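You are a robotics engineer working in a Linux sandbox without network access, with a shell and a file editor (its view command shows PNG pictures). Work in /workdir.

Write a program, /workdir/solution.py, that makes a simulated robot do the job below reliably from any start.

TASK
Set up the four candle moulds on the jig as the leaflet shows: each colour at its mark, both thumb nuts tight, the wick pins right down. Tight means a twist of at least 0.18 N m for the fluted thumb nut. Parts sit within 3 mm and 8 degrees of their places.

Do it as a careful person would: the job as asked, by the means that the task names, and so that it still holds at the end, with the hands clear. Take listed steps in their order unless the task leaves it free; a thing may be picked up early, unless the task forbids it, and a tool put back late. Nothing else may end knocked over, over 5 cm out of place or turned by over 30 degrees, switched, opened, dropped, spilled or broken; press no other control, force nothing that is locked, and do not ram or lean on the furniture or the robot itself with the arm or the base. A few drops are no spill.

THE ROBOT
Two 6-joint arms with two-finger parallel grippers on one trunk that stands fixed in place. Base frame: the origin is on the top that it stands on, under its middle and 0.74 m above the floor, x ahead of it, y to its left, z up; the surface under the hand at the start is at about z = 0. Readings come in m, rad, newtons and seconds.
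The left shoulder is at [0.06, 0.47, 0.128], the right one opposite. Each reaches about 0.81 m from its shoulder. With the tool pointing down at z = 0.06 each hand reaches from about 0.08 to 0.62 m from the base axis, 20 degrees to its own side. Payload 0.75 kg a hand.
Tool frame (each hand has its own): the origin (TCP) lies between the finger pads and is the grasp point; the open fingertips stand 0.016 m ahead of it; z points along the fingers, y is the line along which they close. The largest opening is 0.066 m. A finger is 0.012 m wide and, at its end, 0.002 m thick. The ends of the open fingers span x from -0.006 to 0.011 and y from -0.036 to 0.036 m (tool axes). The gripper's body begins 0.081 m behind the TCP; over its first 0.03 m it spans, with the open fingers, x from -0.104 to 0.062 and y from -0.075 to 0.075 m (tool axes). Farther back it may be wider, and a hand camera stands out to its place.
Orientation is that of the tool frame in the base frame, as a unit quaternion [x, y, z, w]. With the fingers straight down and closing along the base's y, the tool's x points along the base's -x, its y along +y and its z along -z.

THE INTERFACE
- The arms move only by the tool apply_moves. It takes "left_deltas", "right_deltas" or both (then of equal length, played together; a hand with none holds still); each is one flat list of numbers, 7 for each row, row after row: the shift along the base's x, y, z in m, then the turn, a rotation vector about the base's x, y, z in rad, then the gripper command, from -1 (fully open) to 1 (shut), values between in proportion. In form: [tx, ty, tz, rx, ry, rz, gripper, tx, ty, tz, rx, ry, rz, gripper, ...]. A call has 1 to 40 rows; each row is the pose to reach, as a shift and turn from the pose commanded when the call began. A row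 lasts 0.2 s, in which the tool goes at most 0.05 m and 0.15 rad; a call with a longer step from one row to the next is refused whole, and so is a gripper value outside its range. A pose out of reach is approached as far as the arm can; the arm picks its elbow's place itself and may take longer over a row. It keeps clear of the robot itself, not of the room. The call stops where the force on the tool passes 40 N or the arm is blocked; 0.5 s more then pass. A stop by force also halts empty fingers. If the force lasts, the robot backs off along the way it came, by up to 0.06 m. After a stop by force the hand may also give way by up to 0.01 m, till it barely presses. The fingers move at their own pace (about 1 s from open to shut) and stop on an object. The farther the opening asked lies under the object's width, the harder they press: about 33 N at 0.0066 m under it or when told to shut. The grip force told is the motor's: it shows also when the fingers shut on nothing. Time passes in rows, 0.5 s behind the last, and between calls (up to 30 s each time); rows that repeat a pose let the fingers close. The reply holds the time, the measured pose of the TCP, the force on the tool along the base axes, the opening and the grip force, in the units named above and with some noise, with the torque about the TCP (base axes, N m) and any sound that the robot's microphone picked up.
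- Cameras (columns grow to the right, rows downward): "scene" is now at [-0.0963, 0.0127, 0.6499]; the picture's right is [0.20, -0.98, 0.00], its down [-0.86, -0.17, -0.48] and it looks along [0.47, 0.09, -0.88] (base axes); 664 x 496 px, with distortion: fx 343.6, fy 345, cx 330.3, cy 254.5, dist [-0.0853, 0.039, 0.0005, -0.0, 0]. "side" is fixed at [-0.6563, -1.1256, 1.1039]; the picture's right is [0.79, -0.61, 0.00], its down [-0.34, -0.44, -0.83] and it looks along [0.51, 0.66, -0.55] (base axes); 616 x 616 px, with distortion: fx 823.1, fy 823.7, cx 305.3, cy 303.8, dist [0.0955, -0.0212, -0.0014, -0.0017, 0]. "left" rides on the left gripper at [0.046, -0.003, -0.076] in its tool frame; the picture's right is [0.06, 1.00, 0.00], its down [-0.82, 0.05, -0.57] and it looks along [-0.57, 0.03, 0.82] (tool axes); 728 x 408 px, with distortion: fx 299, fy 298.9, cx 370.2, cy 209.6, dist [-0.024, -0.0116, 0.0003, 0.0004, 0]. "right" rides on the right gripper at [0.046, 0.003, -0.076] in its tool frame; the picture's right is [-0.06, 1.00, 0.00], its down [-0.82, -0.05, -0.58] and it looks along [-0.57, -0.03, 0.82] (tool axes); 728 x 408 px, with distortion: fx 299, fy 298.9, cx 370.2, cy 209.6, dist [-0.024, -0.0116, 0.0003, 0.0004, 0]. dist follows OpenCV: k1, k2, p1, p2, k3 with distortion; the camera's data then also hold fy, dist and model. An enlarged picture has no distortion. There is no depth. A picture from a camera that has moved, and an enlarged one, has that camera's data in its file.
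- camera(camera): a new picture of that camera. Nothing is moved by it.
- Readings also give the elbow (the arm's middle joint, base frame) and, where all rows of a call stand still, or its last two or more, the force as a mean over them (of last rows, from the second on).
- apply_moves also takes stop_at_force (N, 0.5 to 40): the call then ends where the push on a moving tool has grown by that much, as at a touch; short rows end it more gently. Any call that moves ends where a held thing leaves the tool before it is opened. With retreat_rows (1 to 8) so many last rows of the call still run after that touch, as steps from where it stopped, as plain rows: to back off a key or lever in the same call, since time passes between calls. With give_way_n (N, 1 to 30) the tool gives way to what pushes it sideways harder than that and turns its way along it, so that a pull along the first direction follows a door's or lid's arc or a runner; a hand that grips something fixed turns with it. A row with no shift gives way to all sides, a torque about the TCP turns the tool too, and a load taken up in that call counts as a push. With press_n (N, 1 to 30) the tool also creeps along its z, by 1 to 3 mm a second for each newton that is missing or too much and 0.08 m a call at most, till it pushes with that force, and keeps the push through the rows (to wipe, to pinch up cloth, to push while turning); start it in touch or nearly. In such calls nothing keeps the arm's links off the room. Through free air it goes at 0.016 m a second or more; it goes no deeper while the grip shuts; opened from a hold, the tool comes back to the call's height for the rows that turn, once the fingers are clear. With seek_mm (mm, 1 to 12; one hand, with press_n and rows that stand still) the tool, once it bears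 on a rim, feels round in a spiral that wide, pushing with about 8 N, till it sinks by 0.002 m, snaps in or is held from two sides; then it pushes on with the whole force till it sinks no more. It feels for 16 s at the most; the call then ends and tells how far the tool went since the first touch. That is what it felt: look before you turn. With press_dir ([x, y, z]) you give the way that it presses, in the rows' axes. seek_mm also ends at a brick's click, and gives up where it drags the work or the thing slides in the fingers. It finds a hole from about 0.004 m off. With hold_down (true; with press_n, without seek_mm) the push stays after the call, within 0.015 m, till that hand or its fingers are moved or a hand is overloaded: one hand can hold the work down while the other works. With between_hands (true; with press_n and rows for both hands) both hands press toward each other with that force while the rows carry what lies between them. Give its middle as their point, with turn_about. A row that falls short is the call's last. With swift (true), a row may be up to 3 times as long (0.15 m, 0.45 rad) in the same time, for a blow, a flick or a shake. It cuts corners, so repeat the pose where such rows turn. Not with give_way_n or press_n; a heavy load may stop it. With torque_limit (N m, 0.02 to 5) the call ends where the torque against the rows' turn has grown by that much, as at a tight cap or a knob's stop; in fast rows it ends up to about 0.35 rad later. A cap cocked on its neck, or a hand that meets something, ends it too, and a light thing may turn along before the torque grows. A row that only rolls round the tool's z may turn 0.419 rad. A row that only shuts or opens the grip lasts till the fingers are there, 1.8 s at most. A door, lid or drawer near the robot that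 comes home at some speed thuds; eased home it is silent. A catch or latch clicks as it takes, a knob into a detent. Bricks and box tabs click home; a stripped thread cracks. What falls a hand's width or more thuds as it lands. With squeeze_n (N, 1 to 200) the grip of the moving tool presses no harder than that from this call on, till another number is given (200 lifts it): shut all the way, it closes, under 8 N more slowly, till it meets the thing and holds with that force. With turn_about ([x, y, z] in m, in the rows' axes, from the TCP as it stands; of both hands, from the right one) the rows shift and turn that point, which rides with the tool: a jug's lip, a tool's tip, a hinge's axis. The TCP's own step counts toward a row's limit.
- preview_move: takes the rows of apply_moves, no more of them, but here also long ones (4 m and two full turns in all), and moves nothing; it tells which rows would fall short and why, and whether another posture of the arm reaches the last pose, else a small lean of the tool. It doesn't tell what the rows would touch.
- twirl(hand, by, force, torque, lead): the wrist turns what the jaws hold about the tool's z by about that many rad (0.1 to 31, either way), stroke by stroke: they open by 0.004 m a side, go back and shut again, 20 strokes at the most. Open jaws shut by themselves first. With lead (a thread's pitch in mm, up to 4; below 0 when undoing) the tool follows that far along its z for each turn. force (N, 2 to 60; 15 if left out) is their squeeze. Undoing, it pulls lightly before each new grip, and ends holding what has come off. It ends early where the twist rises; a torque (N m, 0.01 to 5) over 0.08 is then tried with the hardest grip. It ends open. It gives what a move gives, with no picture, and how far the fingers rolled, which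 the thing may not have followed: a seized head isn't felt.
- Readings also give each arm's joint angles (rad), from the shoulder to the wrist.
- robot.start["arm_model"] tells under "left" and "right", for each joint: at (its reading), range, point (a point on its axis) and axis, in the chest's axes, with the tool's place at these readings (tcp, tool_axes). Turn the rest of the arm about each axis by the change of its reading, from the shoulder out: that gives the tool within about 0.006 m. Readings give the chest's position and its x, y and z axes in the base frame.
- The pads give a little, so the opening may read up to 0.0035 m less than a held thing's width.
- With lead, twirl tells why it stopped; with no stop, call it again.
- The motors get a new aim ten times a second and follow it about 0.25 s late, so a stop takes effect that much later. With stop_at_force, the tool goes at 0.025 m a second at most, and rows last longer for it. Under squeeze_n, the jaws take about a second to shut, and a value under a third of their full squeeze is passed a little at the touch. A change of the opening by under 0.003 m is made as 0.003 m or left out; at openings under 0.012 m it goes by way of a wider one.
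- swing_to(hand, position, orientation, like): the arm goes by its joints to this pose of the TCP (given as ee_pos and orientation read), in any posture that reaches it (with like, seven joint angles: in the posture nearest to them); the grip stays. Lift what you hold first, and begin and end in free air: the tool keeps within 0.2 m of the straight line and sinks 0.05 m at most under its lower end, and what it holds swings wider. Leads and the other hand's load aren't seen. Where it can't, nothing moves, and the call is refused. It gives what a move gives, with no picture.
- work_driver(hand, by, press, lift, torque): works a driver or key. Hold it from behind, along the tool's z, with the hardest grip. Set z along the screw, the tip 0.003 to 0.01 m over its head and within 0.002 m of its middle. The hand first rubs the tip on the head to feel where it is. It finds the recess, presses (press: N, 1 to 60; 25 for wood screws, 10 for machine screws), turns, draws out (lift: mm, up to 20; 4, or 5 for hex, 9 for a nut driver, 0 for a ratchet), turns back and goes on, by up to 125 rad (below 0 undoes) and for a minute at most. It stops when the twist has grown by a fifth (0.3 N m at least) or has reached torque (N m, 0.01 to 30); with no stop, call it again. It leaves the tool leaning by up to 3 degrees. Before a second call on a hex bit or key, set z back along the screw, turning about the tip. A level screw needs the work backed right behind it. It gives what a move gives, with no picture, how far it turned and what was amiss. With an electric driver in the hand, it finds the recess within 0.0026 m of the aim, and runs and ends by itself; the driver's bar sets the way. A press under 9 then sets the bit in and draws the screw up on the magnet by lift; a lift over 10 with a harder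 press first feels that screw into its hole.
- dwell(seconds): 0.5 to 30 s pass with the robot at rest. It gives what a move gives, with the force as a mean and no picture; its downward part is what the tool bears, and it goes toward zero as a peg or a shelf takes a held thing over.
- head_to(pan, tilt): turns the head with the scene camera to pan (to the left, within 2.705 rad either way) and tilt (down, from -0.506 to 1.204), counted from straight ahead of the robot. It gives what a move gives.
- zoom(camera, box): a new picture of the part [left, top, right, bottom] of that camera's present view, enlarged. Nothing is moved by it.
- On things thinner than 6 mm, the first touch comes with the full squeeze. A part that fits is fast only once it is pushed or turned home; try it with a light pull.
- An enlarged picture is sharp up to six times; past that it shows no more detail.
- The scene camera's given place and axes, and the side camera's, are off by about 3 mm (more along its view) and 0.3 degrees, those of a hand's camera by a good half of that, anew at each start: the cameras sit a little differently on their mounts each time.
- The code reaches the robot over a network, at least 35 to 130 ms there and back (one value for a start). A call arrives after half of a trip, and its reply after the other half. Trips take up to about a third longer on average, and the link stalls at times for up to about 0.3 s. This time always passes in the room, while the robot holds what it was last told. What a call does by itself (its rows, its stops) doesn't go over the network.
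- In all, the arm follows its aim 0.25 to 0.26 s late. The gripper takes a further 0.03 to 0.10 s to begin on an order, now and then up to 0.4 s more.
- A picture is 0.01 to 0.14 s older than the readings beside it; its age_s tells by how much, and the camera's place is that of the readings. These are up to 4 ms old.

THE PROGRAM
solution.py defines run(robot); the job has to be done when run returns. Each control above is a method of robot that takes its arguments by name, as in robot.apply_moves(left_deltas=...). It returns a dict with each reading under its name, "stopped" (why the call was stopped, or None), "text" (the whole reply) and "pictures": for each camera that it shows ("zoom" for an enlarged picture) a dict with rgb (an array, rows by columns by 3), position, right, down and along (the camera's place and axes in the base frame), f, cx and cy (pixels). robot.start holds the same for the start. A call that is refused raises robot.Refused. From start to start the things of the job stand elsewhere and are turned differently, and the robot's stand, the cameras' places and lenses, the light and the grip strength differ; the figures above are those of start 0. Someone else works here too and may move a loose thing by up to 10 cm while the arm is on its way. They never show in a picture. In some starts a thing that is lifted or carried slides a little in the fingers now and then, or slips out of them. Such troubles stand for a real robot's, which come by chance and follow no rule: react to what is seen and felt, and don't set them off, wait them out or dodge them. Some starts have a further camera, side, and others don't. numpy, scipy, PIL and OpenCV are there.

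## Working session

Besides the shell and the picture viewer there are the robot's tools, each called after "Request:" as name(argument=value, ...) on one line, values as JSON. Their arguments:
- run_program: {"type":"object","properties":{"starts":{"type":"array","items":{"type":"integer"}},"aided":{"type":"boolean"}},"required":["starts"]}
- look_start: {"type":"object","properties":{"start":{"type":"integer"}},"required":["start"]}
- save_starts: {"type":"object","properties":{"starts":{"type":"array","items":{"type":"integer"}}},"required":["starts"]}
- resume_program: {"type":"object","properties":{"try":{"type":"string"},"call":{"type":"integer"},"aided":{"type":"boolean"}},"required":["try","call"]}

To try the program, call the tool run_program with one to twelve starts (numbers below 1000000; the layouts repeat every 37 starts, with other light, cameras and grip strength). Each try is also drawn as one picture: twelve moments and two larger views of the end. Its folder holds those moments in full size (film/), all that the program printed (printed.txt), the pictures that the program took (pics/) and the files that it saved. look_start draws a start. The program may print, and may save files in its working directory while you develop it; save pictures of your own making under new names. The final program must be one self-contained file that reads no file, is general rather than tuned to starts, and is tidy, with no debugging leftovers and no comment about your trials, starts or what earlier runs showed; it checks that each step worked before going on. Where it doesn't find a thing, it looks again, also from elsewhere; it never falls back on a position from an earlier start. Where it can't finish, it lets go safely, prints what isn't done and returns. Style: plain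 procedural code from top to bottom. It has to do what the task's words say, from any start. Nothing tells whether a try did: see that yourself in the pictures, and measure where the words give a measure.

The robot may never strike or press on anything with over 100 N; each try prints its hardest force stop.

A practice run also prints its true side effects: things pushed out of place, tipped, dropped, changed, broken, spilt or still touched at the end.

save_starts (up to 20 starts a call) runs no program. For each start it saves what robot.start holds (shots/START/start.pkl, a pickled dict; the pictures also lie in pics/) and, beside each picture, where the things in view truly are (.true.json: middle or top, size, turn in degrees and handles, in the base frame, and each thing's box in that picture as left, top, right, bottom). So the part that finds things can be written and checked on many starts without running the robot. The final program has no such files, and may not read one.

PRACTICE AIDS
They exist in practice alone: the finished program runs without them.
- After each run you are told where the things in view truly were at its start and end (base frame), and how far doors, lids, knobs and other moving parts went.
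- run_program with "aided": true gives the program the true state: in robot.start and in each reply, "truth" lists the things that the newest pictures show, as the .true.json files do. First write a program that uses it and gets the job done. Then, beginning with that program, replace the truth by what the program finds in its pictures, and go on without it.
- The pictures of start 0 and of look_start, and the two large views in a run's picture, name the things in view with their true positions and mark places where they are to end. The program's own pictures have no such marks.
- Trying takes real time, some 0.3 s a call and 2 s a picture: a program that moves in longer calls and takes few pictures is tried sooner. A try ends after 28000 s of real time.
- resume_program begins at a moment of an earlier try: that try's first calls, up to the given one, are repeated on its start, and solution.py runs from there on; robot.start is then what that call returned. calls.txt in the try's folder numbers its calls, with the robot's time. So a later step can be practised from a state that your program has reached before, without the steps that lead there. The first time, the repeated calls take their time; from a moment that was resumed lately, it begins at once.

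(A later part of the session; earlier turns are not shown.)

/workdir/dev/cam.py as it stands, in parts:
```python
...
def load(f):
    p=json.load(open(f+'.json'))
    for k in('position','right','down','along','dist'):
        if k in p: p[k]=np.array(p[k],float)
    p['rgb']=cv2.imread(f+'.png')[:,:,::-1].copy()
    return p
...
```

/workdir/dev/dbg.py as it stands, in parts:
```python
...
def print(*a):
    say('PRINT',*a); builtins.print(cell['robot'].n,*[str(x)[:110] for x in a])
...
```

```bash
cd /workdir; sed -n 1,585p src/j_steps.py
```

```text
# ---------------------------------------------------------------- taking a part

SQUEEZE = {"seal": 25, "tube": 20, "cap": 20, "bar": 30, "nut": 30, "pin": 20}
HELD_DOUBT = np.r_[2.5 * MM, 0.8 * MM, 2.5 * MM, 2.5 * DEG, 4 * DEG, 2.5 * DEG]
SLIDES = [(0, 0, 0), (0, 4, 0), (0, -4, 0), (0, 0, 8), (0, 0, -8), (4, 0, 0), (-4, 0, 0), (0, 8, 0), (0, 13, 0), (8, 0, 0), (-8, 0, 0)]
SLIDES += [(0, z, sign * pitch) for pitch in (16, 26, 36, 48, 60) for sign in (1, -1) for z in (0, 6)]
SHAFT_RADIUS, SHAFT_END = 1.95 * MM, 2.5 * MM


def learn_arm(hand):
    """Shows the jig to the hand's camera from several sides, to learn how far the arm's readings are off."""
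    side, views, fingers, fits = 1 if hand == "left" else -1, [], False, 0
    x, y = cell["jig"][:2, 3]
    arms[hand]["opening"] = FULL_OPEN
    for heading, out in ((-90, 0.1), (-20, 0.1), (-180, 0.13), (-135, 0.06), (-60, 0.16), (90, 0.0)):
        if fits < 3:
            travel(hand, make_pose([x, side * np.clip(side * y + out, 0.03, 0.4), 0.19], attitude(side * heading * DEG)), 0.19)
            views.append(snap(hand))
            fingers = fingers or find_fingers(hand, views)
            fits += take_bearings(hand, views[-1], fixed_bodies(), loose_bodies()) > 0.55
    arms[hand]["knows jig"] = fits > 1
    if fits < 2:
        raise Trouble(f"the {hand} hand's camera does not find the jig")


def take_turn(hand):
    """Gets the other hand out of the way and this one ready."""
    park(HANDS[hand == "left"])
    if not arms[hand]["knows jig"]:
        learn_arm(hand)


def measure(hand, view, part, guess, doubt, least):
    """Fits a part in the hand camera's picture, beginning from a guess; tells whether the least share of its edges fitted.

    What the part's doubt cannot account for is taken as the arm's error.
    """
    tool, middle = tool_pose(hand), middle_of(*body_of(part))
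    M = about(tool[:3, 3] - middle)
    prior = arm_doubt(hand) + M @ np.diag(np.square(doubt)) @ M.T
    view["pose"] = tool @ arms[hand]["eye"]
    others, guess = near(all_bodies(part), middle, 0.1) + [hand_body(hand)], like(part, guess, part["pose"])
    motion, share, cov = fit_edges([view], [(part["model"], guess)], prior, others, tool[:3, 3], (8, 6, 4, 3, 2, 2),
                                   part["pose"] @ inverse(guess))
    if share > least:
        learn_pose(hand, motion @ guess @ inverse(part["pose"]), prior, cov)
        view["pose"] = tool_pose(hand) @ arms[hand]["eye"]
        part["pose"] = tool_pose(hand) @ inverse(tool) @ motion @ guess
    return share > least


def look_at(hand, part, radius):
    """Measures anew a part that is about to be taken; it may have moved by up to the radius."""
    view, middle, pose = snap(hand), middle_of(*body_of(part)), part["pose"]
    rests = lowest_of(part, pose) - floor_at(middle) < 1.5 * MM
    level = lean_of(pose) < 1.5 * DEG and (rests or part["kind"] == "pin")
    lean = (0.2 if level else 3) * DEG
    doubt, guesses = [3 * MM, 3 * MM, (0.3 if level or rests else 1.5) * MM, lean, lean, 4 * DEG], [pose]
    if radius:
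        stances = [make_pose([0, 0, 0], rot_z(yaw)) @ pose for yaw in np.array([0, 9, -9] if period_of(part) or not level else [0]) * DEG]
        found = spot_part(view, part, stances, middle, radius, near(all_bodies(part), middle, 0.1) + [hand_body(hand)],
                          loose=(4 * MM, 1.5 * DEG + lean), count=4)
        guesses = [fit for score, fit in found if score > 0.2 and length(middle_of(part["model"], fit) - middle) < radius][:2] + guesses
    least = 0.45 if part["kind"] in ("nut", "pin") else 0.6 if radius and level else 0.5
    if not any(measure(hand, view, part, guess, doubt, least) for guess in guesses):
        part["mishaps"] += 1
        lose(part)
        raise Trouble(f"the {part['name']} is not where it was")


def come_down(hand, goal, side, height, hop=10 * MM):
    """Glides down to a pose, and again from a little above until the tool is near enough; tells what is left, in the tool's axes."""
    for attempt in range(4):
        if attempt:
            glide(hand, shifted(goal, -hop * goal[:3, 2]))
        glide(hand, goal, 6 * MM)
        off = gap(goal, tool_pose(hand))
        if length(off[:2]) < side and abs(off[2]) < height:
            break
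    return off[:3] @ goal[:3, :3]


def hover_for(hand, grip, overlap, points):
    """A pose with room around it from which to look at a part: back along the fingers, or upward where something stands there."""
    hover = backed(grip["tool"], overlap + 0.02)
    for _ in range(6):
        back, up = (clearance(pose, grip["opening"], points) for pose in (backed(hover, 0.02), shifted(hover, [0, 0, 0.02])))
        hover = backed(hover, 0.02) if back > min(up - 1 * MM, 6 * MM) else shifted(hover, [0, 0, 0.02])
        if clearance(hover, grip["opening"], points) > 15 * MM or margin_of(joints_for(hand, hover)) < 0.05:
            break
    return hover


def take(hand, part, grip):
    """Looks at a part from above and from close by, closes the fingers on it, and lifts it clear.

    Tells whether it did: a part that is found to have moved needs another plan first.
    """
    arm, points = arms[hand], obstacles(but=part)
    part["pose"], hold = grip["pose"], inverse(grip["pose"]) @ grip["tool"]
    local = carry(inverse(hold), part["model"]["points"])
    overlap = np.clip(TIP - local[np.abs(local[:, 0]) < 32 * MM, 2].min(), 5 * MM, 45 * MM)
    arm["opening"] = grip["opening"]
    travel(hand, hover_for(hand, grip, overlap, points), OVER_ALL + TIP)
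    look_at(hand, part, 25 * MM)
    moved = gap(part["pose"] @ hold, grip["tool"])
    if length(moved[:3]) > 7 * MM or length(moved[3:]) > 12 * DEG:
        return False
    glide(hand, backed(part["pose"] @ hold, overlap + 6 * MM), 0.012)
    look_at(hand, part, 0)
    part["mishaps"] += 1
    left = come_down(hand, off_the_floor(part["pose"] @ hold, grip["width"]), 1.8 * MM, 1.2 * MM)
    if length(left[:2]) < 5 * MM and left[2] < max(5 * MM, depth_of(part, hold) - 2.5 * MM):
        set_fingers(hand, 0, squeeze_n=SQUEEZE[part["kind"]])
    if arm["opening"] or not width_of(part) - 5 * MM < arm["width"] < grip["width"] + 2.5 * MM:
        set_fingers(hand, max(grip["opening"], arm["width"] + 4 * MM))
        glide(hand, backed(tool_pose(hand), overlap + 6 * MM), 0.012, free=False)
        raise Trouble(f"the fingers have not closed on the {part['name']}")
    rise = rise_at(part, part["pose"])
    arm["holds"], arm["grip"], part["mishaps"] = part, centred(part, inverse(tool_pose(hand)) @ part["pose"], arm["width"]), 2
    lose(part)
    lift(hand, rise)
    check_held(hand, snap(hand))
    return True


def centred(part, grip, width):
    """A part's pose in the tool frame once the pads, at this width, have pushed it into their middle and laid themselves on it."""
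    up, across = grip[:3, 2] * [1, 0, 1] / length(grip[[0, 2], 2]), np.array([0, 1.0, 0])
    square = make_pose([0, 0, 0], np.c_[across, np.cross(up, across), up])
    spin, on_flats = yaw_of(inverse(square) @ grip), SIDES.get(part["colour"]) and width < width_of(part) + 1 * MM
    square, pinch = spun(square, spin - wrap(spin, period_of(part) if on_flats else 15 * DEG)), [0, 0, PINCH_Z[part["kind"]] * MM]
    x, y, z = carry(grip, pinch)
    return shifted(square, [x, np.sign(y) * offset_of(part), z] - carry(square, pinch))


def fit_held(hand, view, others):
    """Fits the held part after each of the slides that it may have made, until one fits well; tells whether it was made out."""
    arm, part, best = arms[hand], arms[hand]["holds"], (-np.inf, 0, None)
    pinch = carry(arm["grip"], [0, 0, PINCH_Z[part["kind"]] * MM]) * [1, 0, 1]
    for x, z, pitch in SLIDES:
        guess = nudged(arm["grip"], np.array([x * MM, 0, z * MM, 0, pitch * DEG, 0]), pinch)
        motion, share, _ = fit_edges([view], [(part["model"], guess)], HELD_DOUBT, others, pinch, (12, 8, 6, 4, 3, 2, 2))
        score = evidence(view, (part["model"], motion @ guess), others) * (1 - abs(pitch) / 150)
        best = max(best, (score, share, motion @ guess), key=lambda fit: (fit[1] > 0.5, fit[0]))
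        if best[1] > 0.7:
            break
    if best[1] > 0.5:
        arm["grip"] = best[2]
    return best[1] > 0.5


def shaft_match(view, head, ends, others):
    """How well a hand camera's picture shows a shaft that runs from a pin's head to each of these places, and ends there.

    The shaft runs up or down the picture, so it is followed row by row: edges along it count for it, edges across against.
    """
    eye, f = view["pose"][:3, 3], view["f"][0]
    sigma = max(0.8, f / 900)
    energy, rows = edge_energy(view, sigma, True), np.arange(0, len(view["rgb"]), 1.5 * sigma)
    a, b = project(view, head), project(view, ends)
    near_scale, far_scale = (f / carry(inverse(view["pose"]), p)[..., 2:] for p in (head, ends))
    share = np.clip((rows - a[1]) / (b[:, 1:] - a[1] + 1e-6), 0, 1)
    scale = (1 - share) * near_scale + share * far_scale
    points = head + (share * far_scale / scale)[..., None] * (ends - head)[:, None]
    shows = (share < 1) & (share * np.abs(b[:, 1:] - a[1]) > 12 * MM * near_scale)
    shows[shows] = unhidden(eye, points[shows], others)
    middle, half = project(view, points), SHAFT_RADIUS * scale[..., None] * [1, 0]
    left, inner, right = (sample(energy[..., 0], middle + side * half) for side in (-1, 0, 1))
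    flanks = (np.sqrt(np.maximum(left, 0) * np.maximum(right, 0)) - 0.3 + 4 * np.minimum(inner, 0)) * shows
    arc = np.arange(-60, 61, 30) * DEG
    normals = np.c_[np.sin(arc), np.cos(arc)] * np.sign(b[:, 1] - a[1])[:, None, None]
    rim = (sample(energy, b[:, None] + 0.92 * SHAFT_RADIUS * far_scale[..., None] * normals) * doubled(normals)).sum(-1)
    end_shows = in_frame(view, b) & (np.abs(b[:, 1] - a[1]) > 10 * MM * near_scale) & unhidden(eye, ends, others)
    return flanks.sum(1) * 270 * sigma / f + 8 * (np.maximum(rim, 0).mean(1) - 0.3) * end_shows


def follow_shaft(hand, view, others, axis, step, inertia):
    """Swings the held pin about its head, from an axis that it had, to where the picture shows its shaft; tells how well it does."""
    grip = arms[hand]["grip"]
    head, long = carry(grip, [0, 0, PINCH_Z["pin"] * MM]), PINCH_Z["pin"] * MM - SHAFT_END
    pitch, aside = (x.ravel() for x in np.meshgrid(np.arange(-70, 71) * step, np.arange(-2.4 * DEG, 2.41 * DEG, min(step, 0.6 * DEG))))
    axes = np.c_[np.sin(np.arctan2(axis[0], axis[2]) + pitch), aside, np.cos(np.arctan2(axis[0], axis[2]) + pitch)]
    axes /= length(axes)[:, None]
    match, change = shaft_match(view, head, head - long * axes, others), length(axes - axis)
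    index = (match - inertia * ramp(change, 0, 2 * DEG) - 6 * change).argmax()
    across = np.cross(axes[index], grip[:3, 0]) / length(np.cross(axes[index], grip[:3, 0]))
    arms[hand]["grip"] = make_pose(head - PINCH_Z["pin"] * MM * axes[index], np.c_[np.cross(across, axes[index]), across, axes[index]])
    return match[index]


def find_point(hand, view, others, axis):
    """Measures how the held pin leans, from enlarged pictures of its point; tells whether that was seen."""
    arm, match = arms[hand], 0
    follow_shaft(hand, view, others, axis, 1.4 * DEG, 15)
    for _ in range(3 if held_pose(hand)[2, 3] > (MOUTH_Z["pin"] - 20) * MM or not floor_at(held_pose(hand)[:3, 3]) else 0):
        point = arm["grip"][:3, 3]
        match = follow_shaft(hand, close_up(hand, view, point, 28 * MM), others[:1], arm["grip"][:3, 2], 0.2 * DEG, 1.5)
        if length(arm["grip"][:3, 3] - point) < 12 * MM:
            break
    return match > 1.5


def check_held(hand, view):
    """Measures how the part sits in the fingers; tells whether it could be made out."""
    arm, part, tool = arms[hand], arms[hand]["holds"], tool_pose(hand)
    part["last seen"] = tool[:3, 3]
    if arm["width"] < max(width_of(part) - 6 * MM, 3.5 * MM):
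        arm["holds"] = None
        raise Trouble(f"the {part['name']} has slipped out of the fingers")
    view, others, axis = dict(view, pose=arm["eye"]), [hand_body(hand, np.eye(4))], arm["grip"][:3, 2]
    if held_pose(hand)[2, 3] < STUD_TOP * MM:
        others += [(model, inverse(tool) @ pose) for model, pose in near(fixed_bodies(), held_pose(hand)[:3, 3], 0.01)]
    seen = fit_held(hand, view, others)
    return find_point(hand, view, others, axis) if part["kind"] == "pin" else seen


def held_pose(hand):
    return tool_pose(hand) @ arms[hand]["grip"]


# ---------------------------------------------------------------- putting a part down

AIM_AHEAD = {"cap": 0.4 * MM, "nut": -0.7 * MM}
DODGES = np.array([(0, 0), (-0.5, 0), (0, 0), (0.7, 0), (0, 0.8), (0, -0.8), (-1.2, 0), (-0.6, 0.7), (-0.6, -0.7), (1.2, 0)]) * MM


def look_ahead(hand):
    """One picture for both the held part and the jig; tells whether the part could be made out."""
    view = snap(hand)
    seen = check_held(hand, view)
    held = arms[hand]["holds"]["model"], held_pose(hand)
    take_bearings(hand, view, fixed_bodies(), near(loose_bodies(), held[1][:3, 3], 0.15) + [held])
    return seen


def plan_put(hand, pose, points, bound=HOPELESS):
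    """The best way to bring the held part to a pose, as it sits in the fingers now."""
    arm = arms[hand]
    return dict(best_grip(hand, arm["holds"], pose, inverse(arm["grip"]), arm["width"] + 1 * MM, points, bound), grip=arm["grip"])


def tool_for(hand, plan, offset):
    """The tool pose that has the held part at an offset from where the plan puts it."""
    grip = arms[hand]["grip"]
    return shifted(like(arms[hand]["holds"], plan["pose"], plan["tool"] @ grip), offset) @ inverse(grip)


def has_turned(hand, plan):
    """Whether the held part has turned in the fingers since a plan was made."""
    return arms[hand]["grip"][:3, 2] @ plan["grip"][:3, 2] < np.cos(8 * DEG)


def bring_over(hand, pose, height):
    """Carries the held part over everything to a height above a pose, and returns the plan for going on down."""
    part = arms[hand]["holds"]
    for _ in range(4):
        plan = plan_put(hand, pose, obstacles())
        if "tool" not in plan:
            break
        goal, local = tool_for(hand, plan, [0, 0, height]), carry(arms[hand]["grip"], part["model"]["points"])
        level = OVER_ALL + 5 * MM + max(TIP, *(-(local @ tool[2, :3]).min() for tool in (tool_pose(hand), goal)))
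        travel(hand, raised(goal, level), level)
        look_ahead(hand)
        if not has_turned(hand, plan):
            goal = tool_for(hand, plan, [0, 0, height])
            drive(hand, along_line(hand, raised(goal, tool_pose(hand)[2, 3] - 0.01), goal, arms[hand]["q"][5]))
            return plan
    raise Trouble(f"the {part['name']} cannot be put down as it sits in the fingers")


def let_go(hand, opening):
    """Takes the push off, opens the fingers and lifts them clear of the part."""
    arm, part = arms[hand], arms[hand]["holds"]
    part["pose"], arm["holds"] = held_pose(hand), None
    set_fingers(hand, opening)
    lift(hand, max(carry(part["pose"], part["model"]["points"])[:, 2].max() - carry(tool_pose(hand), [0, 0, TIP])[2], 0) + 12 * MM)
< truncated lines 278-281 >
... place of the table and lets it go."""
    part = arms[hand]["holds"]
    plan = bring_over(hand, stopover["pose"], 0.02)
    check_held(hand, snap(hand))
    glide(hand, tool_for(hand, plan, [0, 0, -3 * MM]), 4 * MM, free=False)
    let_go(hand, plan["opening"])
    stood = stands(part["pose"]) and part["pose"][2, 3] < 4 * MM
    part["pose"] = make_pose(part["pose"][:3, 3] * [1, 1, 0], rot_z(yaw_of(part["pose"]))) if stood else None
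    part["stopovers"], part["mishaps"] = part["stopovers"] + 1, 0 if stood else 2


def set_aside(hand):
    """Puts what the hand holds on the table, as upright as it can."""
    part, points, best = arms[hand]["holds"], obstacles(), (HOPELESS, None)
    check_held(hand, snap(hand))
    for middle in (None, tool_pose(hand)[:3, 3]):
        for stopover in standing_stopovers(part, points, middle) + leaning_stopovers(part, points, middle):
            price = stopover["price"] + 4 * (middle is not None)
            best = min(best, (price + plan_put(hand, stopover["pose"], points, best[0] - price)["cost"], stopover), key=lambda way: way[0])
    if best[1] is None:
        raise Trouble(f"there is no place to put the {part['name']} down")
    put_on_table(hand, best[1])


def enter(hand, kind, plan, mouth):
    """Aims from close above, and brings the held part down into the mouth of its place; tells whether it went in.

    A seal goes only as far as the finger inside it lets it. A nut that lands on its stud's rim turns in the fingers.
    """
    glide(hand, tool_for(hand, plan, mouth + [0, 0, 9 * MM]), 6 * MM)
    if not look_ahead(hand):
        raise Trouble(f"the {kind} cannot be made out in the fingers")
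    if has_turned(hand, plan):
        return False
    come_down(hand, tool_for(hand, plan, mouth + [0, 0, 3.5 * MM]), (0.7 if kind == "nut" else 1.4) * MM, 2 * MM, 6 * MM)
    finger_room = fingertips(tool_for(hand, plan, [0, 0, 0]), arms[hand]["width"])[:, 2].min() - plan["pose"][2, 3]
    depth = {"seal": max(3 * MM, finger_room + 0.6 * MM), "nut": 7 * MM}.get(kind, 9 * MM)
    glide(hand, tool_for(hand, plan, mouth - [0, 0, depth]), 3 * MM, free=False)
    if kind == "nut":
        look_ahead(hand)
    sunk = MOUTH_Z[kind] * MM - held_pose(hand)[2, 3]
    if kind == "seal":
        return sunk > 0.8 * MM and length((held_pose(hand) - plan["pose"])[:2, 3]) < 1.8 * MM
    return sunk > 3 * MM and not has_turned(hand, plan)


def push_home(hand, kind, plan):
    """Pushes the held part down to its seat, or a nut to the start of its thread; tells whether it has got there.

    A pin that is all but home can be pressed down afterwards, and a nut that is well on its stud drops the rest of the way.
    """
    glide(hand, tool_for(hand, plan, [0, 0, NUT_START - 3 * MM if kind == "nut" else -6 * MM]), 5 * MM, free=False)
    look_ahead(hand)
    return held_pose(hand)[2, 3] - plan["pose"][2, 3] < {"pin": 12, "nut": 14}.get(kind, 2.5) * MM


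def put_on_jig(hand, place):
    """Brings the held part over its place and down into it; where it lands on the rim, it is lifted and aimed a little differently.

    The aim is counted along the hand camera's view, in which a part's chamfers make it seem a little off, and across it.
    """
    kind, plan = place["kind"], None
    rise = (MOUTH_Z[kind] - SEAT_Z[kind]) * MM
    for ahead, aside in DODGES:
        if kind != "pin" and abs(arms[hand]["grip"][2, 2]) < np.cos(42 * DEG):
            raise Trouble(f"the {kind} has turned too far in the fingers")
        if plan is None or has_turned(hand, plan):
            plan = bring_over(hand, place["pose"], rise + 18 * MM)
            look_ahead(hand)
        mouth = rot_z(heading_of(plan["tool"])) @ [AIM_AHEAD.get(kind, 0) + ahead, aside, rise]
        if not has_turned(hand, plan) and enter(hand, kind, plan, mouth) and (kind == "seal" or push_home(hand, kind, plan)):
            let_go(hand, 14 * MM if kind == "seal" else plan["opening"])
            return
        lift(hand, max((MOUTH_Z[kind] + 18) * MM - lowest_of(arms[hand]["holds"], held_pose(hand)), 3 * MM))
        look_ahead(hand)
    raise Trouble(f"the {place['name']} does not go in")


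# ---------------------------------------------------------------- pressing seals and pins, tightening nuts

NUT_START = 7.7 * MM
NUT_OPENING = 41 * MM
WOUND_BACK, WOUND_ON = -2.6, 2.8
TIGHT, TIGHT_ENOUGH = 0.30, 0.26


def hover_over(hand, part, point, opening, headings):
    """Takes the fingertips over a point at a part; returns the hand, the tool pose that has them on it, and a picture from there."""
    points, now, best = around(obstacles(but=part), part["pose"]), tool_pose(hand), (TOO_COSTLY, None, None)
    for other, tilt, heading in itertools.product(HANDS, np.array(TILTS) * DEG, headings):
        R = attitude(heading, tilt)
        low = make_pose(point + [0, 0, 6.5 * MM * abs(np.sin(tilt))] - R @ [2 * MM, 0, TIP], R)
        turn = length(gap(low, now)[3:])
        cost = strain(other, low, 28 * MM) + 5 * (other != hand) + 0.5 * turn + (turn > 12 * DEG)
        if cost < best[0]:
            best = min(best, (cost + crowding(low, opening - 10 * MM, points)[0], other, low), key=lambda way: way[0])
    _, other, low = best
    if other is None:
        raise Trouble(f"no hand reaches the {part['name']}")
    take_turn(other)
    arms[other]["opening"], over = opening, shifted(low, [0, 0, 28 * MM])
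    if other == hand and length(gap(over, now)[3:]) < 12 * DEG and length(gap(over, now)[:2]) < 0.035:
        glide(other, over)
    else:
        travel(other, over, OVER_ALL + TIP)
    view = snap(other)
    take_bearings(other, view, fixed_bodies(), [body_of(part)])
    return other, low, view


def push_down(hand, low, beyond):
    """Goes down by steps toward somewhat beyond a pose, as long as the tool follows, and up again; tells whether it got to the pose."""
    for height in (16 * MM, 10 * MM, 5 * MM, 0, -beyond):
        glide(hand, shifted(low, [0, 0, height]), 4 * MM, free=False)
        short = tool_pose(hand)[2, 3] - low[2, 3]
        if short > height + 4.5 * MM:
            break
    glide(hand, shifted(low, [0, 0, 28 * MM]), 8 * MM, free=False)
    return short < 1.8 * MM


def high_side(hand, view, part):
    """The highest point of a seal that sticks askew on its spigot; nothing if it does not."""
    others, best = fixed_bodies() + [hand_body(hand)], (0, part["pose"])
    for rise, lean in ((0, 0), (6, 0), (16, 0), (6, 10), (11, 15), (15, 8)):
        for way in np.arange(0, 360 if lean else 1, 60) * DEG:
            guess = nudged(part["pose"], np.r_[0, 0, rise * MM, lean * DEG * rot_z(way)[:, 0]])
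            pose = fit_edges([view], [(part["model"], guess)], [1.5 * MM, 1.5 * MM, 4 * MM, 6 * DEG, 6 * DEG, 2 * DEG], others,
                             reaches=(6, 4, 3, 2, 2))[0] @ guess
            best = max(best, (evidence(view, (part["model"], pose), others), pose), key=lambda fit: fit[0])
    points = carry(best[1], part["model"]["points"])
    askew = lean_of(best[1]) > 9 * DEG and points[:, 2].max() > (SPIGOT_TOP + 2) * MM
    return points[points[:, 2] > points[:, 2].max() - 1 * MM].mean(0) if askew else None


def press_seal(hand, part, place):
    """Pushes a seal down with the fingertips astride its spigot, after righting it if it sticks askew. Returns the hand that did."""
    part["pose"] = seat_in(place, part)
    middle, yaw = place["pose"][:3, 3], yaw_of(part["pose"])
    for attempt in range(6):
        hand, low, view = hover_over(hand, part, middle + [0, 0, HEIGHT["seal"] * MM], 2 * (BORE[part["colour"]] + 2.2) * MM,
                                     yaw + 90 * DEG + np.arange(0, 6.28, period_of(part) or 15 * DEG))
        high = None if attempt % 2 else high_side(hand, view, part)
        if high is not None:
            point = high[:2] - 1.5 * MM * (high - middle)[:2] / length((high - middle)[:2])
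            hand, low, _ = hover_over(hand, part, np.r_[point, (SPIGOT_TOP + 1) * MM], 3 * MM,
                                      heading_of(low) + np.arange(0, 360, 30) * DEG)
            push_down(hand, low, 1.5 * MM)
        elif push_down(hand, low, 5 * MM):
            return hand
    raise Trouble(f"the {place['name']} does not go down")


def press_pin(hand, part, place):
    """Pushes a pin right down by its head. Returns the hand that did."""
    hand, low, _ = hover_over(hand, part, carry(place["pose"], [0, 0, HEIGHT["pin"] * MM]), 3 * MM, np.arange(0, 360, 30) * DEG)
    push_down(hand, low, 6 * MM)
    arms[hand]["opening"] = 30 * MM
    lift(hand, 5 * MM)
    return hand


def on_stud(place, z, heading):
    """The upright tool pose for a nut that has its foot at the height z."""
    return make_pose([*place["pose"][:2, 3], z + 4 * MM + TIP], attitude(heading))


def roll_to(hand, angle, step, **options):
    """Turns the wrist's last joint alone, by about step a row."""
    arm = arms[hand]
    while abs(angle - arm["command"][5]) > 1e-6:
        turn = np.clip(angle - arm["command"][5], -2.75, 2.75)
        send(hand, [arm["command"] + np.eye(6)[5] * turn], step, **options)


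def find_nut(hand, part, place):
    """Measures how high a nut is on its stud, and how it is turned."""
    view, best = snap(hand), (0.5, None)
    take_bearings(hand, view, fixed_bodies(), [body_of(part)])
    for rise in (0, -2 * MM, 2 * MM, -4 * MM, 5 * MM):
        for yaw in (0, 10 * DEG, 20 * DEG) if best[0] < 0.75 else ():
            guess = make_pose([*place["pose"][:2, 3], part["pose"][2, 3] + rise], rot_z(yaw))
            motion, share, _ = fit_edges([view], [(part["model"], guess)], [0.5 * MM, 0.5 * MM, 3 * MM, DEG, DEG, 8 * DEG],
                                         [hand_body(hand)], middle_of(part["model"], guess), (4, 3, 2, 2))
            best = max(best, (share, motion @ guess), key=lambda fit: fit[0])
    if best[1] is None:
        raise Trouble(f"the {place['name']} is not on its stud")
    part["pose"] = best[1]
    return best[1][2, 3] - place["pose"][2, 3]


def spin_nut(hand, step):
    """One stroke with a light grip; tells whether the nut resisted."""
    set_fingers(hand, 0, squeeze_n=15)
    drive(hand, [joints_for(hand, shifted(tool_pose(hand), [0, 0, -1.2 * MM]), arms[hand]["q"][5])], free=False)
    try:
        roll_to(hand, WOUND_ON, step, torque_limit=0.1)
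    except Trouble:
        return True
    return False


def tighten_nut(hand):
    """Turns on in small steps with the hardest grip, until the nut is tight or the fingers slip.

    Tells the greatest twist, as the mean of three steps, that the nut has borne.
    """
    arm, twists, borne = arms[hand], [0.0, 0.0], 0.0
    set_fingers(hand, 0, squeeze_n=200)
    width = arm["width"]
    while len(twists) < 28 and borne < TIGHT and arm["width"] > width - 1.2 * MM:
        send(hand, [arm["command"] + np.eye(6)[5] * (0.025 if twists[-1] < 0.18 else 0.014)] * 3)
        twists.append(arm["twist"])
        borne = max(borne, np.mean(twists[-3:]))
    return borne


def screw_down(part, place):
    """Runs a nut down its stud stroke by stroke, and tightens it. Returns the hand that did."""
    z = max(part["pose"][2, 3], place["pose"][2, 3])
    hand = min(HANDS, key=lambda hand: length((place["pose"][:3, 3] - SHOULDER[hand])[:2]))
    arm, tries, lows, resisted = arms[hand], 0, 0, False
    take_turn(hand)
    outward = np.arctan2(*(place["pose"][:3, 3] - SHOULDER[hand])[1::-1])
    arm["opening"], over = NUT_OPENING, on_stud(place, z + 25 * MM, outward - WOUND_BACK)
    travel(hand, over, OVER_ALL + TIP)
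    for _ in range(24):
        height = find_nut(hand, part, place)
        heading = heading_of(tool_pose(hand)) + arm["q"][5] - WOUND_BACK
        heading += wrap(yaw_of(part["pose"]) - heading, 30 * DEG)
        come_down(hand, on_stud(place, part["pose"][2, 3], heading), 1.5 * MM, 1.5 * MM, 5 * MM)
        lows = lows + 1 if height < 1 * MM else 0
        if (resisted and height < 3.2 * MM) or lows > 2:
            twist, lows = tighten_nut(hand), 0
            resisted, done = twist > 0.15, twist >= (TIGHT if tries < 2 else TIGHT_ENOUGH)
            tries += resisted
        else:
            resisted, done = spin_nut(hand, 0.13 if height < 2.2 * MM else 0.4), False
        set_fingers(hand, NUT_OPENING)
        if done or not arm["in step"]:
            glide(hand, on_stud(place, part["pose"][2, 3] + 25 * MM, heading_of(tool_pose(hand))), 8 * MM, free=False)
        if done:
            print(f"The {place['name']} has borne a twist of {twist:.2f} N m.")
            return hand
        if not arm["in step"]:
            regain_command(hand)
        roll_to(hand, WOUND_BACK, 0.4)
    raise Trouble(f"the {place['name']} does not get tight")


def seat_in(place, part):
    """The pose that a part has in a place, turned as nearly as it can be like the part now."""
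    if part["kind"] == "nut":
        return spun(place["pose"], yaw_of(inverse(place["pose"]) @ part["pose"]))
    return like(part, place["pose"], part["pose"])


def sits(hand, part, place):
    """Looks whether a part that was let go sits in its place."""
    if part["kind"] == "nut":
        return abs(find_nut(hand, part, place)) < 3.6 * MM
    view, seat = snap(hand), seat_in(place, part)
    part["pose"] = seat
    take_bearings(hand, view, fixed_bodies(), near(loose_bodies(), seat[:3, 3], 0.15))
    fits = measure(hand, view, part, seat, [1 * MM, 1 * MM, 2 * MM, 2 * DEG, 2 * DEG, 2 * DEG], 0.45 if part["kind"] == "pin" else 0.62)
    off, part["pose"] = gap(part["pose"], seat), seat
    return fits and length(off[:2]) < 2.5 * MM and abs(off[2]) < (2.6 if part["kind"] == "pin" else 3.6) * MM and length(off[3:]) < 6 * DEG


def count_as_seated(part, place):
    part["pose"] = seat_in(place, part)
    part["seat"], place["part"], part["mishaps"] = place, part, 0


def settle(hand, part, place):
    """Does what is left for a part that is on its place, and checks that it sits there."""
    if part["kind"] == "seal":
        hand = press_seal(hand, part, place)
    elif part["kind"] == "nut":
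        hand = screw_down(part, place)
    elif part["kind"] == "pin" and part["pose"][2, 3] - place["pose"][2, 3] > 2.5 * MM:
        hand = press_pin(hand, part, place)
    if not sits(hand, part, place):
        raise Trouble(f"the {place['name']} does not sit in its place")
    count_as_seated(part, place)


def carry_out(move):
    """Makes a move; where it fails, its grip is avoided from then on."""
    hand, part, target = move["hand"], move["part"], move["to"]
    middle = middle_of(*body_of(part))
    take_turn(hand)
    try:
        if not take(hand, part, move["take"]):
            return
        if "kind" in target:
            put_on_jig(hand, target)
            settle(hand, part, target)
        else:
            put_on_table(hand, target)
    except Trouble:
        failed_grips.append((hand, move["take"]["tool"], middle))
        raise
```

```bash
cd /workdir/runs/030_start33; ls pics/*.png | xargs -n1 basename | awk -F_ '$1>=235 && $1<=300' | tr '\n' ' '; cat pics/$(ls pics | grep -E '^2[0-9][0-9]_left.json' | head -1)
```

```text
235_zoom.png 239_left.png 240_zoom.png 243_scene.png 244_zoom.png 245_zoom.png 246_zoom.png 247_zoom.png 248_zoom.png 249_zoom.png 250_zoom.png 251_zoom.png 252_zoom.png 254_left.png 256_left.png 261_left.png 264_left.png 266_left.png 268_left.png 272_left.png 276_left.png 278_left.png 280_left.png 286_left.png 289_left.png 291_left.png 293_left.png 297_left.png {"position": [0.2622, 0.3775, 0.2516], "right": [0.6397, 0.7685, 0.0148], "down": [0.5507, -0.4716, 0.6887], "along": [0.5362, -0.4324, -0.7249], "f": 299.0, "cx": 370.2, "cy": 209.6, "fy": 298.9, "dist": [-0.024, -0.0116, 0.0003, 0.0004, 0], "model": "radial", "age_s": 0.016}
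```

```bash
cd /workdir/runs/030_start33; L=$(ls pics/*.png | xargs -n1 basename | sort -n | awk -F_ '$1>=190 && $1<=226'); echo $L; python3 - <<'E'
import glob,os,cv2,numpy as np,json
fs=sorted(glob.glob('pics/*.png'),key=lambda f:int(os.path.basename(f).split('_')[0]))
i=[k for k,f in enumerate(fs) if f.endswith('_scene.png')][2]
sel=fs[i-3:i+1]; print(sel)
ims=[cv2.resize(cv2.imread(f),(728,408)) if 'scene' not in f else cv2.imread(f)[40:448] for f in sel]
ims=[np.pad(m,((0,0),(0,728-m.shape[1]),(0,0))) for m in ims]
cv2.imwrite('/tmp/s33.png',np.vstack([np.hstack(ims[:2]),np.hstack(ims[2:])]))
for f in sel: print(f,json.load(open(f[:-3]+'json'))['position'])
E
```

```text
190_left.png 192_left.png 198_left.png 200_left.png 202_left.png 204_left.png 212_left.png 222_scene.png 223_zoom.png 224_zoom.png 225_zoom.png 226_zoom.png
['pics/202_left.png', 'pics/204_left.png', 'pics/212_left.png', 'pics/222_scene.png']
pics/202_left.png [0.2622, 0.3776, 0.1394]
pics/204_left.png [0.2627, 0.377, 0.1306]
pics/212_left.png [0.2379, 0.3727, 0.1281]
pics/222_scene.png [-0.0927, 0.0178, 0.6547]
```

View /tmp/s33.png

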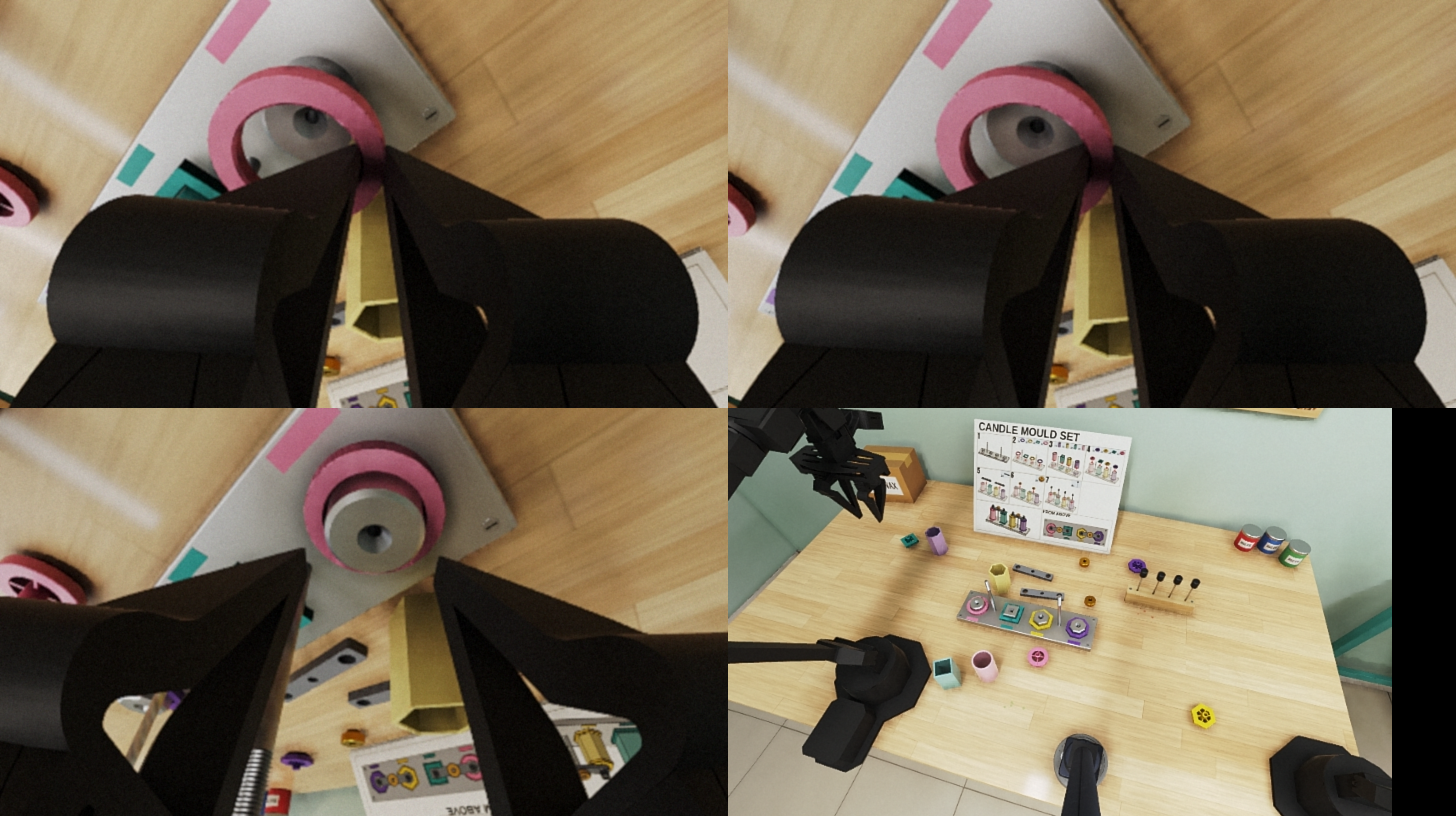

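```bash
cd /workdir; md5sum solution.py runs/029_*/solution.py runs/030_*/solution.py | cut -d' ' -f1 | sort | uniq -c; python3 -m py_compile solution.py && echo compiles; grep -n -E "^(import|from) " solution.py; grep -n -i -E "open\(|imread|imwrite|pickle|truth|\.json|debug|np\.load|np\.save" solution.py; echo ---; grep -c "All four moulds are set up" runs/029_*/printed.txt runs/030_*/printed.txt | cut -d: -f2 | sort | uniq -c; grep -H Trouble runs/029_*/printed.txt runs/030_*/printed.txt | cut -c6-150; grep -h -o "twist of [0-9.]*" runs/029_*/printed.txt runs/030_*/printed.txt | sort | uniq -c
```

```text
     25 318e979fc61b631cbabf4aba301ea257
compiles
7:import functools
8:import itertools
10:import cv2
11:import numpy as np
12:from scipy.spatial import ConvexHull, cKDTree
13:from scipy.spatial.transform import Rotation
793:    """Takes in a fit that had to move the room by this motion: in truth the tool is off by its inverse."""
---
     24 1
029_start20/printed.txt:Trouble: the nut is not where it was.
029_start23/printed.txt:Trouble: the right arm was stopped: stopped in row 1 (right hand): the held thing left the tool; the commanded pose is no
029_start23/printed.txt:Trouble: the nut has slipped out of the fingers.
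029_start23/printed.txt:Trouble: the right arm was stopped: stopped in row 2 (right hand): the held thing left the tool; the commanded pose is no
029_start23/printed.txt:Trouble: the pin has slipped out of the fingers.
029_start24/printed.txt:Trouble: the nut is not where it was.
029_start28/printed.txt:Trouble: the purple tube is not where it was.
029_start29/printed.txt:Trouble: the teal tube is not where it was.
029_start29/printed.txt:Trouble: the purple cap does not sit in its place.
029_start29/printed.txt:Trouble: the right arm was stopped: stopped in row 8 (right hand): the held thing left the tool; the commanded pose is no
029_start29/printed.txt:Trouble: the nut has slipped out of the fingers.
029_start30/printed.txt:Trouble: the pink seal is not where it was.
030_start271828/printed.txt:Trouble: the bar is not where it was.
030_start314159/printed.txt:Trouble: the purple seal is not where it was.
030_start32/printed.txt:Trouble: the pink cap is not where it was.
030_start33/printed.txt:Trouble: the left arm was stopped: stopped in row 2 (left hand): the force on the tool passed its limit at 49 N (the read
030_start33/printed.txt:Trouble: the pink cap is not where it was.
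030_start35/printed.txt:Trouble: the pink cap is not where it was.
030_start36/printed.txt:Trouble: the purple seal is not where it was.
030_start500003/printed.txt:Trouble: the right arm was stopped: stopped in row 2 (right hand): the held thing left the tool; the commanded pose i
030_start500003/printed.txt:Trouble: the pin has slipped out of the fingers.
030_start900001/printed.txt:Trouble: the teal seal is not where it was.
030_start900001/printed.txt:Trouble: the right nut does not go in.
     10 twist of 0.30
     22 twist of 0.31
     14 twist of 0.32
      1 twist of 0.34
      1 twist of 0.37
```

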